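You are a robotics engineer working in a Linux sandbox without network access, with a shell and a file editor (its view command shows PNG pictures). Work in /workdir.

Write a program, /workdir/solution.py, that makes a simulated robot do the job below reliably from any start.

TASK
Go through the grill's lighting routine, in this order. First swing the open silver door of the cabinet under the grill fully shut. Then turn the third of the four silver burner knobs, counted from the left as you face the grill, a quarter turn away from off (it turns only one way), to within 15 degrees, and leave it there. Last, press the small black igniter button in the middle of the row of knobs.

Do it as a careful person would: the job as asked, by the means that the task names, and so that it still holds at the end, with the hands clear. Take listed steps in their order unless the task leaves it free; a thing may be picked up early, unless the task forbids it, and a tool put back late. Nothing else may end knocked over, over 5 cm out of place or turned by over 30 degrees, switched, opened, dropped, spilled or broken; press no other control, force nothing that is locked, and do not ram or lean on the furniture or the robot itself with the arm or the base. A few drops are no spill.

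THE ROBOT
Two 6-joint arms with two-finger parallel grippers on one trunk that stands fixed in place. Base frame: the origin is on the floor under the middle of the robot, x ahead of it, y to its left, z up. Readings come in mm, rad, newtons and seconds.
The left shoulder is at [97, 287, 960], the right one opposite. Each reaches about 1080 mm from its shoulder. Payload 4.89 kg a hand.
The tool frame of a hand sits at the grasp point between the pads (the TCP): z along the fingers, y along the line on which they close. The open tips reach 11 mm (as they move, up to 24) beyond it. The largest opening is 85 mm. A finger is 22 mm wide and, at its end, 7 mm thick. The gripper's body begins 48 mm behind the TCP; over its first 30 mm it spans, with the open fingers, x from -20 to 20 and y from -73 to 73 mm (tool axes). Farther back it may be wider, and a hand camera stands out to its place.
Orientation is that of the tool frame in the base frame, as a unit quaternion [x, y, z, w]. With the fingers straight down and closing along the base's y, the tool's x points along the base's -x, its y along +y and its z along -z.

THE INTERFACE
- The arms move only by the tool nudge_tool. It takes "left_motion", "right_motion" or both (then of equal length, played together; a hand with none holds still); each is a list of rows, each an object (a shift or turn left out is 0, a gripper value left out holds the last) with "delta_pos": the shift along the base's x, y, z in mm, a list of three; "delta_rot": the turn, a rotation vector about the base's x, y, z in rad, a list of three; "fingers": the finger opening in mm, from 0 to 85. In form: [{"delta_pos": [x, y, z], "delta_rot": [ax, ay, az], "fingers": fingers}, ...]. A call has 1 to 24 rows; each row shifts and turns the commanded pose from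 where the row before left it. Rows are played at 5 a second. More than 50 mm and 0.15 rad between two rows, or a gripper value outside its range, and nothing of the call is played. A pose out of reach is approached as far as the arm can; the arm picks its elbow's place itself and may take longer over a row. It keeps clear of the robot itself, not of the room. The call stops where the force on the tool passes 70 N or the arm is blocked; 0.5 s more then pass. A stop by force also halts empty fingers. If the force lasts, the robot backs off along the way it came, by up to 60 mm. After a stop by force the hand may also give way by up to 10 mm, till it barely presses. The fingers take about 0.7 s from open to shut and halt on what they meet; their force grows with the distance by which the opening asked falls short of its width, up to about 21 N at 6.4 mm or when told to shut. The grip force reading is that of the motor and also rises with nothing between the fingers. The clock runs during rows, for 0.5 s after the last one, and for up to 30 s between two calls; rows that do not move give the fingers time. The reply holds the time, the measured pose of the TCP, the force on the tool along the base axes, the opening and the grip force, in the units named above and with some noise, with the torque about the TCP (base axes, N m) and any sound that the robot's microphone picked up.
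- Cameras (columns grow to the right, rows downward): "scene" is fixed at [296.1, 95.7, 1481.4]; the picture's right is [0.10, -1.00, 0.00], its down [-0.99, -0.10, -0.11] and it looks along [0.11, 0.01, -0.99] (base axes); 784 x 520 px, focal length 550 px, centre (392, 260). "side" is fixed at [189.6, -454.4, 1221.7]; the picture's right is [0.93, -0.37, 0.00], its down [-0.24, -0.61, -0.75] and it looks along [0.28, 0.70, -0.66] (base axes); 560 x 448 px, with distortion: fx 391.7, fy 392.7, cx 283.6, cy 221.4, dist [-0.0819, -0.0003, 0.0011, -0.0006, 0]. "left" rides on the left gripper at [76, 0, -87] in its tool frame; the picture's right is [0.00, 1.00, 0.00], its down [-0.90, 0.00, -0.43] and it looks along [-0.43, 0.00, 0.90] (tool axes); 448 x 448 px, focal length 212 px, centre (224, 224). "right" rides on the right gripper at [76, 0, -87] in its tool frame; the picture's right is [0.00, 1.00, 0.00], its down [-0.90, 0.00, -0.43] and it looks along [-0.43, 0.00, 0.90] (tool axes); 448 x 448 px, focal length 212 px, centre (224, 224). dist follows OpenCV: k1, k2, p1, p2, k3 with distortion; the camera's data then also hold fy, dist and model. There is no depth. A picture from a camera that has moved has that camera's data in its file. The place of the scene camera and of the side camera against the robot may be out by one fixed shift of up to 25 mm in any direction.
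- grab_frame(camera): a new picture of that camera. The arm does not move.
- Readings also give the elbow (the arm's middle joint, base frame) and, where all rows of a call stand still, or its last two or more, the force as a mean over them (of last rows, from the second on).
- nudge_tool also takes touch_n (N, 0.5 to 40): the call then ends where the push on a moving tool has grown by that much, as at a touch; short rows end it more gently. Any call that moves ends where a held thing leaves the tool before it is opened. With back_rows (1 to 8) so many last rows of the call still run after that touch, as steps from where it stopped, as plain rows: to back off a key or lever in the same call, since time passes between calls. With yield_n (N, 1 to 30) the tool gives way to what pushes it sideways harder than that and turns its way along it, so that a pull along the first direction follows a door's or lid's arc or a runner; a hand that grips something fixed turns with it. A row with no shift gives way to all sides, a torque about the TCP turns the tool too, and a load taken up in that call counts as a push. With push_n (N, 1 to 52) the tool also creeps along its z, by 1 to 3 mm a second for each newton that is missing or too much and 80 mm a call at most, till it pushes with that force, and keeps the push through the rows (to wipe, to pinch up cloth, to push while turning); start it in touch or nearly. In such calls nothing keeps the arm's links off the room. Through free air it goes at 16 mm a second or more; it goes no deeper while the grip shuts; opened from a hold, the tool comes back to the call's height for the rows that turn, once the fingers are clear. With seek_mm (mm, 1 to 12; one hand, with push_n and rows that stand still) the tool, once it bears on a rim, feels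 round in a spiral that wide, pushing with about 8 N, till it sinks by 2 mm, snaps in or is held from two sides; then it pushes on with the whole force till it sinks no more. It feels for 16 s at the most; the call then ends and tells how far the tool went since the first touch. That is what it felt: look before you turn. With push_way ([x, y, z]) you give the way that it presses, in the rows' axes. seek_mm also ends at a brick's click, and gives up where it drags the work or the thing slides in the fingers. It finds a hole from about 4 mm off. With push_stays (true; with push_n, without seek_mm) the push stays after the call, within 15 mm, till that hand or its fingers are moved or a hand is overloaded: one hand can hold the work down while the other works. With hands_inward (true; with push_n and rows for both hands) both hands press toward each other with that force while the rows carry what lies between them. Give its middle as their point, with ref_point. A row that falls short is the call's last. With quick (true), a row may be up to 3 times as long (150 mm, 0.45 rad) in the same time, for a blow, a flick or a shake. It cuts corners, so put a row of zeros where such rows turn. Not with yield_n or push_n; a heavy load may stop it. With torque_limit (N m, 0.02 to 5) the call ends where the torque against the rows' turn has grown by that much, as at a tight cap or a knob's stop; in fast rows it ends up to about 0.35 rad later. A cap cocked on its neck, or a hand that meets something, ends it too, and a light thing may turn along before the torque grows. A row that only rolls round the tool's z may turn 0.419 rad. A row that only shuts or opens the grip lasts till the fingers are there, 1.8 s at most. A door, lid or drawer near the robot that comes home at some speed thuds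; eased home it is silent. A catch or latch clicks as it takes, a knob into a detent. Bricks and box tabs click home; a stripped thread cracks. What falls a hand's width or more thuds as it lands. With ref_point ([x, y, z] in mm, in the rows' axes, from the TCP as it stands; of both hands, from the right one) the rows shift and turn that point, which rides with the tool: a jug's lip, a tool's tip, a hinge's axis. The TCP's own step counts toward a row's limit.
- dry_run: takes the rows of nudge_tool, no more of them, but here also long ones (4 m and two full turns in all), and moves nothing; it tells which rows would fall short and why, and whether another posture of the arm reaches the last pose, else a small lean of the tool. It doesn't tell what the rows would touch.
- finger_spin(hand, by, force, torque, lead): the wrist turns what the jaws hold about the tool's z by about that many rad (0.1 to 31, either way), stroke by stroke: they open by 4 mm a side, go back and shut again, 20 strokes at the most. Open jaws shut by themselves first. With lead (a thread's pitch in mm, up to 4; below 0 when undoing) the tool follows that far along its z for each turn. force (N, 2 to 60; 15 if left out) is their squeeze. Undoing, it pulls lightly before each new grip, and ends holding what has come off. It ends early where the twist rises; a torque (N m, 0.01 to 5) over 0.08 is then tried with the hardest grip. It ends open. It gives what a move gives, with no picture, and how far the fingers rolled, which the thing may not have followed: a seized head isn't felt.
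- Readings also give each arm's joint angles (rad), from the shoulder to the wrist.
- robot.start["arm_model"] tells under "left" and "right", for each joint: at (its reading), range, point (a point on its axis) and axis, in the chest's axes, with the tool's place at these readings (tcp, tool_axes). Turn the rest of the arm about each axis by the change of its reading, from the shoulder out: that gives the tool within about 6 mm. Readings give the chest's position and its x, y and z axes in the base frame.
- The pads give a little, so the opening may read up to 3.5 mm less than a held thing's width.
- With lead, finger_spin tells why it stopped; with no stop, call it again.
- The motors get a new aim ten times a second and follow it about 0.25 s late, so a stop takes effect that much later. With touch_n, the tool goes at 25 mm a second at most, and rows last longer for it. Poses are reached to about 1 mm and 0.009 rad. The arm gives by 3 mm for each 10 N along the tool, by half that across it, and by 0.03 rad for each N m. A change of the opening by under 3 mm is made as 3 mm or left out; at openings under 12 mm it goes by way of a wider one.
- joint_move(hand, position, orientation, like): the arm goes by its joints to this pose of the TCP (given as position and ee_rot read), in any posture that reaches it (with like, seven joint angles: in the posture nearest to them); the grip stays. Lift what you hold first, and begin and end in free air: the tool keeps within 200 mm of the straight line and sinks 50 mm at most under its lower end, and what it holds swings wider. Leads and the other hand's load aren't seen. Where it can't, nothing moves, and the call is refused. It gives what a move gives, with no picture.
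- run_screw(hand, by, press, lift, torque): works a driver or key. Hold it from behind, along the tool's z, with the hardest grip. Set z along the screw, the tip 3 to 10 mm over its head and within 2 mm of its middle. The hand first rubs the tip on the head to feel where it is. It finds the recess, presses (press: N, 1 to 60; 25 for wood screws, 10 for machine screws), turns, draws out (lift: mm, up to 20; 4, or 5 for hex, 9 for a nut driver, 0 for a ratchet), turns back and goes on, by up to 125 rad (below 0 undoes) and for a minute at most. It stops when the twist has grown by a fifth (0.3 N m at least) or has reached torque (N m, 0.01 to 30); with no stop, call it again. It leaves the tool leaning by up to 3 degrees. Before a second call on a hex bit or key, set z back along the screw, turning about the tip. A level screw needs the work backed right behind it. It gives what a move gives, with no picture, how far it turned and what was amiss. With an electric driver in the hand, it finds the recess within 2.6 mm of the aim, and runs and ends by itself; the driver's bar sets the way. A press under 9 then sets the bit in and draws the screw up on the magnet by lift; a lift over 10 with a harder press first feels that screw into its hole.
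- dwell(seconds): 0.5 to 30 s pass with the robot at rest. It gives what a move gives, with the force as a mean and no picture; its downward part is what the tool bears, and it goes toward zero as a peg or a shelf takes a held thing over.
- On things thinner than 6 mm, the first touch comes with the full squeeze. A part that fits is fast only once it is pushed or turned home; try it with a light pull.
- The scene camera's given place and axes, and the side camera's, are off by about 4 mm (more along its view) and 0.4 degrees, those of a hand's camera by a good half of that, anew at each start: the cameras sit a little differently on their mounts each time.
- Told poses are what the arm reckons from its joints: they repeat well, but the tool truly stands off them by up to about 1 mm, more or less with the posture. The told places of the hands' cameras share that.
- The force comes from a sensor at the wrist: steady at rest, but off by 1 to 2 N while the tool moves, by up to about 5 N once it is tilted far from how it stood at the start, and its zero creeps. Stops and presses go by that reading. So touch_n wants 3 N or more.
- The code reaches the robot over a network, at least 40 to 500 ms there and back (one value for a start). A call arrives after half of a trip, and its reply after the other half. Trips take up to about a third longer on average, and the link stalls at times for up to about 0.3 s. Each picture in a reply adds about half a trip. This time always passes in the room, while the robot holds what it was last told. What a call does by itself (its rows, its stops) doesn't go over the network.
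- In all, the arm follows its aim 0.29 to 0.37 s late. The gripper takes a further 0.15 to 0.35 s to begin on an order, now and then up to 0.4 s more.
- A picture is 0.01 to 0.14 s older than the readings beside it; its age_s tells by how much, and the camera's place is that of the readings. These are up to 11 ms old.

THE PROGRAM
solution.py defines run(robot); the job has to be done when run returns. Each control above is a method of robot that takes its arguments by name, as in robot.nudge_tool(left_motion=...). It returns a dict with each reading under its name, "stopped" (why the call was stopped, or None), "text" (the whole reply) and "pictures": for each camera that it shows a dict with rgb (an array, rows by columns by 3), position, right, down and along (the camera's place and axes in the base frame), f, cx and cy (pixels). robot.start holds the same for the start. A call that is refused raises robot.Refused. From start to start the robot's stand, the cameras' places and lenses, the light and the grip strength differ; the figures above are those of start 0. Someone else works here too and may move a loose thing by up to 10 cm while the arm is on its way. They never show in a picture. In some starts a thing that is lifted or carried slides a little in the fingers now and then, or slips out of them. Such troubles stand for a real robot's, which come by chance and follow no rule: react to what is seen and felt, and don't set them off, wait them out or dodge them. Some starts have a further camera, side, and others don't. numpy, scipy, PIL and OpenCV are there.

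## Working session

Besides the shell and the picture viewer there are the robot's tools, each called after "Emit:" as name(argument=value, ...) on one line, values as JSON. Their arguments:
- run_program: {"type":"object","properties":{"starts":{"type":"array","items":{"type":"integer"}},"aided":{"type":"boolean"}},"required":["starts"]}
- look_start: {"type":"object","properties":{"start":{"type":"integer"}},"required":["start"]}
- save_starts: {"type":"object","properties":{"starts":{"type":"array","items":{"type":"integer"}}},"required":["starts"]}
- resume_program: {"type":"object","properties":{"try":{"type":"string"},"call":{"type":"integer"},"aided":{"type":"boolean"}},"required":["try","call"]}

Start 0 reads:
time_s: 0.0
left_position: [513.9, 406.7, 896.7]
left_ee_rot: [0.0, 1.0, 0.0, 0.0]
left_wrist_force: [-0.1, 0.0, 0.1]
left_torque: [0.0, -0.01, 0.0]
left_opening: 85.1
left_finger_force: 0.0
left_joint angles: [-0.271, 0.066, 0.0, 2.182, 2.248, 1.571, -0.271]
left_elbow: [89.0, 421.1, 1384.0]
right_position: [613.1, -59.4, 917.0]
right_ee_rot: [0.0, 1.0, 0.0, -0.001]
right_wrist_force: [0.0, 0.0, 0.2]
right_torque: [0.0, 0.0, 0.0]
right_opening: 85.1
right_finger_force: 0.1
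right_joint angles: [0.374, 0.483, 0.0, 1.557, 2.037, 1.571, 0.374]
right_elbow: [241.0, -341.9, 1336.0]
chest position: [-0.1, 0.0, 960.0]
chest axes: [[1.0, -0.0002, 0.0001], [0.0002, 1.0, 0.0001], [-0.0001, -0.0001, 1.0]]
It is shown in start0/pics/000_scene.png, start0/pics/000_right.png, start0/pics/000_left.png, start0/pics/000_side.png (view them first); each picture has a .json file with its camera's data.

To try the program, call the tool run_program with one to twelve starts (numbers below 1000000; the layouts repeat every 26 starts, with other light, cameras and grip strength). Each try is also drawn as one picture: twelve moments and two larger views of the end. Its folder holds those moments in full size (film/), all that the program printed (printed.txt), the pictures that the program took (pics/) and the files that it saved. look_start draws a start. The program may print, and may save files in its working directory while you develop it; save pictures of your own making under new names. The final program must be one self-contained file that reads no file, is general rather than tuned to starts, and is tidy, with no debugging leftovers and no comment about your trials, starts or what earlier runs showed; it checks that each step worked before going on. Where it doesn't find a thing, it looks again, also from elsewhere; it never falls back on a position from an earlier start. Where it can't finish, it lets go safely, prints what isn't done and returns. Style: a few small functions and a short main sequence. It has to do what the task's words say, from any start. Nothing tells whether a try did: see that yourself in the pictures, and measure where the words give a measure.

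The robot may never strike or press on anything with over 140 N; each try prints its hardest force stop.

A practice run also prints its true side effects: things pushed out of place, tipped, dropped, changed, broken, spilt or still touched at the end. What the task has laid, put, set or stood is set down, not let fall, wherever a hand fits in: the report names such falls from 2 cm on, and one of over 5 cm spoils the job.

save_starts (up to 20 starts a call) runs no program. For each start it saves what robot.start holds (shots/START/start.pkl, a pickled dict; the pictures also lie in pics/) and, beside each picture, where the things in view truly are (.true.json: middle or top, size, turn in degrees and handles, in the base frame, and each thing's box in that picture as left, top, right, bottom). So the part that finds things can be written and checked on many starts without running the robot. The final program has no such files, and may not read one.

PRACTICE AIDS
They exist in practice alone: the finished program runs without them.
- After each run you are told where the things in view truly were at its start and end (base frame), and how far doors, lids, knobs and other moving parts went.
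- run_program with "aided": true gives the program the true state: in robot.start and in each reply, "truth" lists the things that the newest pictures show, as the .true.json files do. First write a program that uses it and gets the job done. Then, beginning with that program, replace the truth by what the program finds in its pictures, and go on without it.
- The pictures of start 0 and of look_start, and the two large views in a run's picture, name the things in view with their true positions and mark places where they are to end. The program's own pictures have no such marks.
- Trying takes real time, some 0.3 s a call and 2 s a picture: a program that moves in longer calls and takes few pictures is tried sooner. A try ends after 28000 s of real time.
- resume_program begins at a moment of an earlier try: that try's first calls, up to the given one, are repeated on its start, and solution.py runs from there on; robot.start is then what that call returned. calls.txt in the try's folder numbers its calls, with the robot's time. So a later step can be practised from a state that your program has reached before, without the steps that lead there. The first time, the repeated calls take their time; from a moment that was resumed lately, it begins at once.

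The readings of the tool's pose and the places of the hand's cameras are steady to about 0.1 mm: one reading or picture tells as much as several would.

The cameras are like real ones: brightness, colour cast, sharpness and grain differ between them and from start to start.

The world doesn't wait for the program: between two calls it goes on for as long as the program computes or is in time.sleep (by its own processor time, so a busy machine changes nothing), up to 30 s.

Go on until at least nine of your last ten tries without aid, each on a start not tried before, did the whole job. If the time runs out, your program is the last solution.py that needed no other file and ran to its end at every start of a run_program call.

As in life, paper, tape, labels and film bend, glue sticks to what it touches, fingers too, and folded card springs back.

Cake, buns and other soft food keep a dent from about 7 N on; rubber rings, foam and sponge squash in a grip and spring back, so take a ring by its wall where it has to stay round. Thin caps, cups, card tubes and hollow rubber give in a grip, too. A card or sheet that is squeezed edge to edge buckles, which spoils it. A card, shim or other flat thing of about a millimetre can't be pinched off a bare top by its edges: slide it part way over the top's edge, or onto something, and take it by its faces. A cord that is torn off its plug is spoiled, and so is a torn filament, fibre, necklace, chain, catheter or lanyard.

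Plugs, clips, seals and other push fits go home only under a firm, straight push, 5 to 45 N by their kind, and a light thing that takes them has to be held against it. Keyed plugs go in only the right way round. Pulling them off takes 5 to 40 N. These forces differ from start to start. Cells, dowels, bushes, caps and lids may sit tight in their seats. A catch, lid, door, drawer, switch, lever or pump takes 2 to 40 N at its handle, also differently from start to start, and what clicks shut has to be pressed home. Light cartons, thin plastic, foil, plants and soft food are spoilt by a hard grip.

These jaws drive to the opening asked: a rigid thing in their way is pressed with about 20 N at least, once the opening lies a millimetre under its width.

```bash
cd /workdir; ls -laR . | head -50; cat start0/pics/*.json | head -150
```

```text
.:
total 16
drwxr-xr-x  4 agent agent 4096 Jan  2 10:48 .
drwxr-xr-x 22 root  root  4096 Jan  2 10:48 ..
drwxr-xr-x  2 agent agent 4096 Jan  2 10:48 pics
drwxr-xr-x  3 agent agent 4096 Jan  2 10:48 start0

./pics:
total 8
drwxr-xr-x 2 agent agent 4096 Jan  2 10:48 .
drwxr-xr-x 4 agent agent 4096 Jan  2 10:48 ..

./start0:
total 12
drwxr-xr-x 3 agent agent 4096 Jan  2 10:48 .
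drwxr-xr-x 4 agent agent 4096 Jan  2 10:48 ..
drwxr-xr-x 2 agent agent 4096 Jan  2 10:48 pics

./start0/pics:
total 1708
drwxr-xr-x 2 agent agent   4096 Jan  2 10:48 .
drwxr-xr-x 3 agent agent   4096 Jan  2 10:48 ..
-rw-r--r-- 1 agent agent    191 Jan  1  1970 000_left.json
-rw-r--r-- 1 agent agent 288350 Jan  1  1970 000_left.png
-rw-r--r-- 1 agent agent    193 Jan  1  1970 000_right.json
-rw-r--r-- 1 agent agent 309103 Jan  1  1970 000_right.png
-rw-r--r-- 1 agent agent    193 Jan  1  1970 000_scene.json
-rw-r--r-- 1 agent agent 711916 Jan  1  1970 000_scene.png
-rw-r--r-- 1 agent agent    277 Jan  1  1970 000_side.json
-rw-r--r-- 1 agent agent 406734 Jan  1  1970 000_side.png
{"position": [438.3, 407.2, 984.2], "right": [0.0013, 1.0, 0.001], "down": [0.9026, -0.0016, 0.4303], "along": [0.4303, 0.0003, -0.9026], "f": 212.5, "cx": 224.0, "cy": 224.0, "age_s": 0.026}{"position": [536.9, -59.4, 1004.1], "right": [0.0007, 1.0, 0.0011], "down": [0.9041, -0.0011, 0.4273], "along": [0.4273, 0.0006, -0.9041], "f": 212.5, "cx": 224.0, "cy": 224.0, "age_s": 0.029}{"position": [296.1, 95.7, 1481.4], "right": [0.0988, -0.9951, 0.0], "down": [-0.9886, -0.0981, -0.114], "along": [0.1134, 0.0113, -0.9935], "f": 550.3, "cx": 392.0, "cy": 260.0, "age_s": 0.02}{"position": [189.6, -454.4, 1221.7], "right": [0.9279, -0.3728, 0.0], "down": [-0.2445, -0.6086, -0.7549], "along": [0.2814, 0.7004, -0.6559], "f": 391.7, "cx": 283.6, "cy": 221.4, "fy": 392.7, "dist": [-0.0819, -0.0003, 0.0011, -0.0006, 0], "model": "radial", "age_s": 0.024}
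```

View /workdir/start0/pics/000_scene.png

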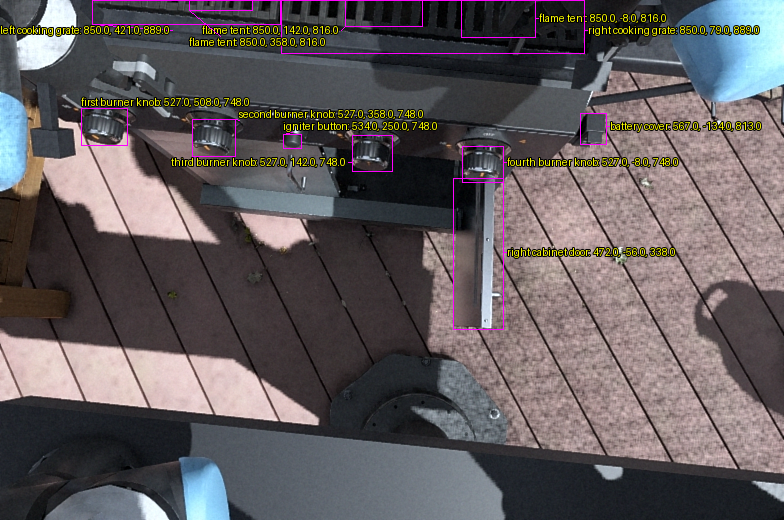

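View /workdir/start0/pics/000_right.png

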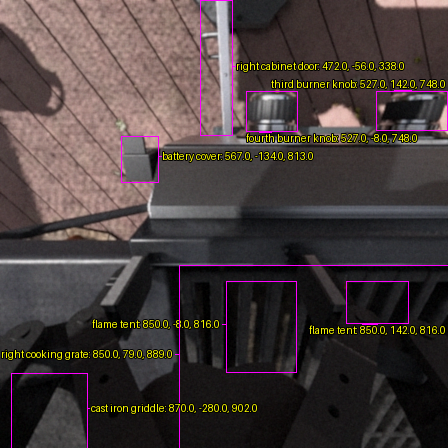

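View /workdir/start0/pics/000_left.png

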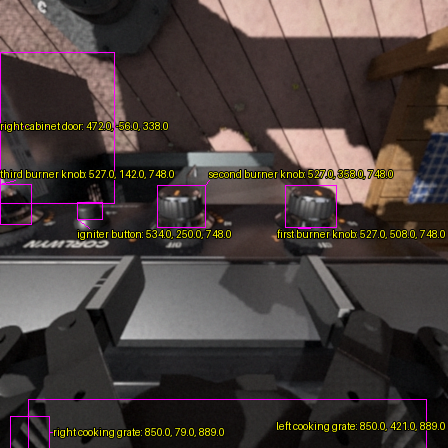

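View /workdir/start0/pics/000_side.png

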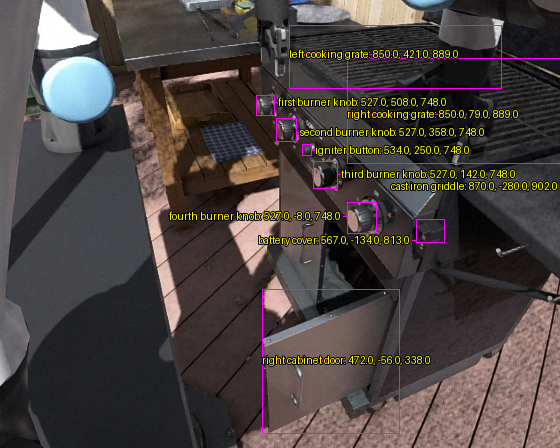

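Emit:
save_starts(starts=[0,1,2,3,4,5,6,7,8,9,10,11,12,13,14,15,16,17,18,19])

```text
shots/0: start.pkl, pics/000_scene.true.json, pics/000_right.true.json, pics/000_left.true.json, pics/000_side.true.json
shots/1: start.pkl, pics/000_scene.true.json, pics/000_right.true.json, pics/000_left.true.json, pics/000_side.true.json
shots/2: start.pkl, pics/000_scene.true.json, pics/000_right.true.json, pics/000_left.true.json, pics/000_side.true.json
shots/3: start.pkl, pics/000_scene.true.json, pics/000_right.true.json, pics/000_left.true.json, pics/000_side.true.json
shots/4: start.pkl, pics/000_scene.true.json, pics/000_right.true.json, pics/000_left.true.json, pics/000_side.true.json
shots/5: start.pkl, pics/000_scene.true.json, pics/000_right.true.json, pics/000_left.true.json, pics/000_side.true.json
shots/6: start.pkl, pics/000_scene.true.json, pics/000_right.true.json, pics/000_left.true.json, pics/000_side.true.json
shots/7: start.pkl, pics/000_scene.true.json, pics/000_right.true.json, pics/000_left.true.json, pics/000_side.true.json
shots/8: start.pkl, pics/000_scene.true.json, pics/000_right.true.json, pics/000_left.true.json, pics/000_side.true.json
shots/9: start.pkl, pics/000_scene.true.json, pics/000_right.true.json, pics/000_left.true.json, pics/000_side.true.json
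shots/10: start.pkl, pics/000_scene.true.json, pics/000_right.true.json, pics/000_left.true.json, pics/000_side.true.json
shots/11: start.pkl, pics/000_scene.true.json, pics/000_right.true.json, pics/000_left.true.json, pics/000_side.true.json
shots/12: start.pkl, pics/000_scene.true.json, pics/000_right.true.json, pics/000_left.true.json, pics/000_side.true.json
shots/13: start.pkl, pics/000_scene.true.json, pics/000_right.true.json, pics/000_left.true.json, pics/000_side.true.json
shots/14: start.pkl, pics/000_scene.true.json, pics/000_right.true.json, pics/000_left.true.json, pics/000_side.true.json
shots/15: start.pkl, pics/000_scene.true.json, pics/000_right.true.json, pics/000_left.true.json, pics/000_side.true.json
shots/16: start.pkl, pics/000_scene.true.json, pics/000_right.true.json, pics/000_left.true.json, pics/000_side.true.json
shots/17: start.pkl, pics/000_scene.true.json, pics/000_right.true.json, pics/000_left.true.json, pics/000_side.true.json
shots/18: start.pkl, pics/000_scene.true.json, pics/000_right.true.json, pics/000_left.true.json, pics/000_side.true.json
shots/19: start.pkl, pics/000_scene.true.json, pics/000_right.true.json, pics/000_left.true.json, pics/000_side.true.json
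```

```bash
cd /workdir; ls shots/0/pics; cat shots/0/pics/000_scene.true.json; echo; python3 -c "
import pickle
d=pickle.load(open('shots/0/start.pkl','rb'))
for k,v in d.items():
    if k=='pictures':
        for c,p in v.items(): print(c,{a:(b if a!='rgb' else b.shape) for a,b in p.items()})
    else: print(k,':',v)
"; nproc; free -g; python3 -V; pip list 2>/dev/null
```

```text
000_left.json
000_left.png
000_left.true.json
000_right.json
000_right.png
000_right.true.json
000_scene.json
000_scene.png
000_scene.true.json
000_side.json
000_side.png
000_side.true.json
{"time_s": 0.0, "things": [{"name": "right cabinet door", "centre": [472.0, -56.0, 338.0], "handles": [[376.0, -104.0, 370.0]], "moves": "turns", "axis": [0.0, 0.0, 1.0], "pivot": [608.0, -50.0, 124.0], "now": 93.2, "shut_open": [0.0, 115.0], "box": [453, 178, 503, 329]}, {"name": "third burner knob", "centre": [527.0, 142.0, 748.0], "handles": [[524.0, 142.0, 748.0]], "moves": "turns", "axis": [-1.0, 0.0, 0.0], "pivot": [544.0, 142.0, 748.0], "now": 0.0, "shut_open": [0.0, 180.0], "box": [352, 135, 392, 171]}, {"name": "igniter button", "centre": [534.0, 250.0, 748.0], "handles": [[527.0, 250.0, 748.0]], "moves": "slides", "axis": [1.0, 0.0, 0.0], "now": -0.0, "shut_open": [0.0, 5.0], "box": [283, 134, 301, 148]}, {"name": "battery cover", "centre": [567.0, -134.0, 813.0], "handles": [[550.0, -134.0, 818.0]], "moves": "turns", "axis": [0.0, 1.0, 0.0], "pivot": [583.0, -134.0, 820.0], "now": -0.0, "shut_open": [0.0, 100.0], "box": [580, 113, 606, 144]}, {"name": "second burner knob", "centre": [527.0, 358.0, 748.0], "handles": [[524.0, 358.0, 748.0]], "moves": "turns", "axis": [-1.0, 0.0, 0.0], "pivot": [544.0, 358.0, 748.0], "now": 0.0, "shut_open": [0.0, 180.0], "box": [192, 119, 235, 156]}, {"name": "first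 burner knob", "centre": [527.0, 508.0, 748.0], "handles": [[524.0, 508.0, 748.0]], "moves": "turns", "axis": [-1.0, 0.0, 0.0], "pivot": [544.0, 508.0, 748.0], "now": 0.0, "shut_open": [0.0, 180.0], "box": [81, 108, 127, 145]}, {"name": "fourth burner knob", "centre": [527.0, -8.0, 748.0], "handles": [[524.0, -8.0, 748.0]], "moves": "turns", "axis": [-1.0, 0.0, 0.0], "pivot": [543.0, -8.0, 748.0], "now": 0.0, "shut_open": [0.0, 180.0], "box": [462, 146, 503, 182]}, {"name": "flame tent", "centre": [850.0, -8.0, 816.0], "size": [96.0, 456.0, 32.0], "yaw": -90.0, "tilt": 0, "foot_top_z": [800.0, 832.0], "box": [461, 0, 535, 37]}, {"name": "right cooking grate", "centre": [850.0, 79.0, 889.0], "size": [336.0, 452.0, 12.0], "yaw": -90.0, "tilt": 0, "foot_top_z": [883.0, 895.0], "box": [281, 0, 584, 53]}, {"name": "flame tent", "centre": [850.0, 142.0, 816.0], "size": [96.0, 456.0, 32.0], "yaw": -90.0, "tilt": 0, "foot_top_z": [800.0, 832.0], "box": [345, 0, 422, 26]}, {"name": "left cooking grate", "centre": [850.0, 421.0, 889.0], "size": [336.0, 452.0, 12.0], "yaw": -90.0, "tilt": 0, "foot_top_z": [883.0, 895.0], "box": [92, 0, 280, 24]}, {"name": "cast iron griddle", "centre": [870.0, -280.0, 902.0], "size": [352.0, 180.0, 34.0], "yaw": 0.0, "tilt": 0, "foot_top_z": [885.0, 919.0]}, {"name": "flame tent", "centre": [850.0, 358.0, 816.0], "size": [96.0, 456.0, 32.0], "yaw": -90.0, "tilt": 0, "foot_top_z": [800.0, 832.0], "box": [189, 0, 252, 10]}]}
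stopped : None
text : time_s: 0.0
left_position: [513.9, 406.7, 896.7]
left_ee_rot: [0.0, 1.0, 0.0, 0.0]
left_wrist_force: [-0.1, 0.0, 0.1]
left_torque: [0.0, -0.01, 0.0]
left_opening: 85.1
left_finger_force: 0.0
left_joint angles: [-0.271, 0.066, 0.0, 2.182, 2.248, 1.571, -0.271]
left_elbow: [89.0, 421.1, 1384.0]
right_position: [613.1, -59.4, 917.0]
right_ee_rot: [0.0, 1.0, 0.0, -0.001]
right_wrist_force: [0.0, 0.0, 0.2]
right_torque: [0.0, 0.0, 0.0]
right_opening: 85.1
right_finger_force: 0.1
right_joint angles: [0.374, 0.483, 0.0, 1.557, 2.037, 1.571, 0.374]
right_elbow: [241.0, -341.9, 1336.0]
chest position: [-0.1, 0.0, 960.0]
chest axes: [[1.0, -0.0002, 0.0001], [0.0002, 1.0, 0.0001], [-0.0001, -0.0001, 1.0]]
time_s : 0.0
left_position : [513.9, 406.7, 896.7]
left_ee_rot : [0.0, 1.0, 0.0, 0.0]
left_wrist_force : [-0.1, 0.0, 0.1]
left_torque : [0.0, -0.01, 0.0]
left_opening : 85.1
left_finger_force : 0.0
left_joint angles : [-0.271, 0.066, 0.0, 2.182, 2.248, 1.571, -0.271]
left_elbow : [89.0, 421.1, 1384.0]
right_position : [613.1, -59.4, 917.0]
right_ee_rot : [0.0, 1.0, 0.0, -0.001]
right_wrist_force : [0.0, 0.0, 0.2]
right_torque : [0.0, 0.0, 0.0]
right_opening : 85.1
right_finger_force : 0.1
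right_joint angles : [0.374, 0.483, 0.0, 1.557, 2.037, 1.571, 0.374]
right_elbow : [241.0, -341.9, 1336.0]
chest position : [-0.1, 0.0, 960.0]
chest axes : [[1.0, -0.0002, 0.0001], [0.0002, 1.0, 0.0001], [-0.0001, -0.0001, 1.0]]
scene {'position': array([ 296.1,   95.7, 1481.4]), 'right': array([ 0.0988, -0.9951,  0.    ]), 'down': array([-0.9886, -0.0981, -0.114 ]), 'along': array([ 0.1134,  0.0113, -0.9935]), 'f': 550.3, 'cx': 392.0, 'cy': 260.0, 'age_s': 0.02, 'rgb': (520, 784, 3)}
right {'position': array([ 536.9,  -59.4, 1004.1]), 'right': array([7.0e-04, 1.0e+00, 1.1e-03]), 'down': array([ 0.9041, -0.0011,  0.4273]), 'along': array([ 4.273e-01,  6.000e-04, -9.041e-01]), 'f': 212.5, 'cx': 224.0, 'cy': 224.0, 'age_s': 0.029, 'rgb': (448, 448, 3)}
left {'position': array([438.3, 407.2, 984.2]), 'right': array([0.0013, 1.    , 0.001 ]), 'down': array([ 0.9026, -0.0016,  0.4303]), 'along': array([ 4.303e-01,  3.000e-04, -9.026e-01]), 'f': 212.5, 'cx': 224.0, 'cy': 224.0, 'age_s': 0.026, 'rgb': (448, 448, 3)}
side {'position': array([ 189.6, -454.4, 1221.7]), 'right': array([ 0.9279, -0.3728,  0.    ]), 'down': array([-0.2445, -0.6086, -0.7549]), 'along': array([ 0.2814,  0.7004, -0.6559]), 'f': 391.7, 'cx': 283.6, 'cy': 221.4, 'fy': 392.7, 'dist': array([-0.0819, -0.0003,  0.0011, -0.0006,  0.    ]), 'model': 'radial', 'age_s': 0.024, 'rgb': (448, 560, 3)}
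arm_model : {'left': {'at': [-0.27088, 0.0665, 0.0, 2.18079, 2.24781, 1.57062, -0.27122], 'range': [[-2.96706, 2.96706], [-1.65806, 1.95477], [0.0, 0.0], [0.03491, 2.86234], [-1.15192, 4.76475], [-2.96706, 2.96706], [-3.05433, 3.05433]], 'point': [[60.1, 420.0, 0.0], [97.0, 287.1, 0.0], [97.0, 287.1, 0.0], [89.2, 420.9, 424.0], [383.7, 502.6, 178.6], [417.7, 380.3, 178.6], [514.1, 407.0, 78.6]], 'axis': [[-0.0001, -0.0001, -1.0], [-0.2675, 0.9636, 0.0], [0.0, 0.0, 0.0], [-0.2675, 0.9636, 0.0], [0.2675, -0.9636, 0.0], [0.9636, 0.2675, 0.0004], [-0.0004, 0.0001, 1.0]], 'slides': [False, False, False, False, False, False, False], 'tcp': [514.1, 407.0, -63.4], 'tool_axes': [[-1.0, 0.0005, -0.0004], [0.0005, 1.0, -0.0001], [0.0004, -0.0001, -1.0]]}, 'right': {'at': [0.37333, 0.48328, 0.0, 1.55631, 2.03715, 1.5701, 0.37333], 'range': [[-2.96706, 2.96706], [-1.65806, 1.95477], [0.0, 0.0], [0.03491, 2.86234], [-1.15192, 4.76475], [-2.96706, 2.96706], [-3.05433, 3.05433]], 'point': [[60.1, -420.0, 0.0], [9.8, -291.5, 0.0], [9.8, -291.5, 0.0], [241.5, -341.4, 376.3], [567.0, -213.8, 199.2], [520.7, -95.6, 199.2], [613.6, -59.1, 98.9]], 'axis': [[0.0001, 0.0001, 1.0], [-0.3647, 0.9311, 0.0], [0.0, 0.0, 0.0], [-0.3647, 0.9311, 0.0], [0.3647, -0.9311, 0.0], [-0.9311, -0.3647, 0.0026], [-0.0027, -0.0002, -1.0]], 'slides': [False, False, False, False, False, False, False], 'tcp': [613.2, -59.2, -43.1], 'tool_axes': [[-1.0, -0.0001, 0.0027], [-0.0001, 1.0, -0.0002], [-0.0027, -0.0002, -1.0]]}}
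2
               total        used        free      shared  buff/cache   available
Mem:               3           0           3           0           0           3
Swap:              0           0           0
Python 3.13.15
```

Emit:
save_starts(starts=[20,21,22,23,24,25,26,27,28,29,30,31,32,33,34,35,36,37,38,39])

```text
shots/20: start.pkl, pics/000_scene.true.json, pics/000_right.true.json, pics/000_left.true.json, pics/000_side.true.json
shots/21: start.pkl, pics/000_scene.true.json, pics/000_right.true.json, pics/000_left.true.json, pics/000_side.true.json
shots/22: start.pkl, pics/000_scene.true.json, pics/000_right.true.json, pics/000_left.true.json, pics/000_side.true.json
shots/23: start.pkl, pics/000_scene.true.json, pics/000_right.true.json, pics/000_left.true.json, pics/000_side.true.json
shots/24: start.pkl, pics/000_scene.true.json, pics/000_right.true.json, pics/000_left.true.json, pics/000_side.true.json
shots/25: start.pkl, pics/000_scene.true.json, pics/000_right.true.json, pics/000_left.true.json, pics/000_side.true.json
shots/26: start.pkl, pics/000_scene.true.json, pics/000_right.true.json, pics/000_left.true.json, pics/000_side.true.json
shots/27: start.pkl, pics/000_scene.true.json, pics/000_right.true.json, pics/000_left.true.json, pics/000_side.true.json
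shots/28: start.pkl, pics/000_scene.true.json, pics/000_right.true.json, pics/000_left.true.json, pics/000_side.true.json
shots/29: start.pkl, pics/000_scene.true.json, pics/000_right.true.json, pics/000_left.true.json, pics/000_side.true.json
shots/30: start.pkl, pics/000_scene.true.json, pics/000_right.true.json, pics/000_left.true.json, pics/000_side.true.json
shots/31: start.pkl, pics/000_scene.true.json, pics/000_right.true.json, pics/000_left.true.json, pics/000_side.true.json
shots/32: start.pkl, pics/000_scene.true.json, pics/000_right.true.json, pics/000_left.true.json, pics/000_side.true.json
shots/33: start.pkl, pics/000_scene.true.json, pics/000_right.true.json, pics/000_left.true.json, pics/000_side.true.json
shots/34: start.pkl, pics/000_scene.true.json, pics/000_right.true.json, pics/000_left.true.json, pics/000_side.true.json
shots/35: start.pkl, pics/000_scene.true.json, pics/000_right.true.json, pics/000_left.true.json, pics/000_side.true.json
shots/36: start.pkl, pics/000_scene.true.json, pics/000_right.true.json, pics/000_left.true.json, pics/000_side.true.json
shots/37: start.pkl, pics/000_scene.true.json, pics/000_right.true.json, pics/000_left.true.json, pics/000_side.true.json
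shots/38: start.pkl, pics/000_scene.true.json, pics/000_right.true.json, pics/000_left.true.json, pics/000_side.true.json
shots/39: start.pkl, pics/000_scene.true.json, pics/000_right.true.json, pics/000_left.true.json, pics/000_side.true.json
```

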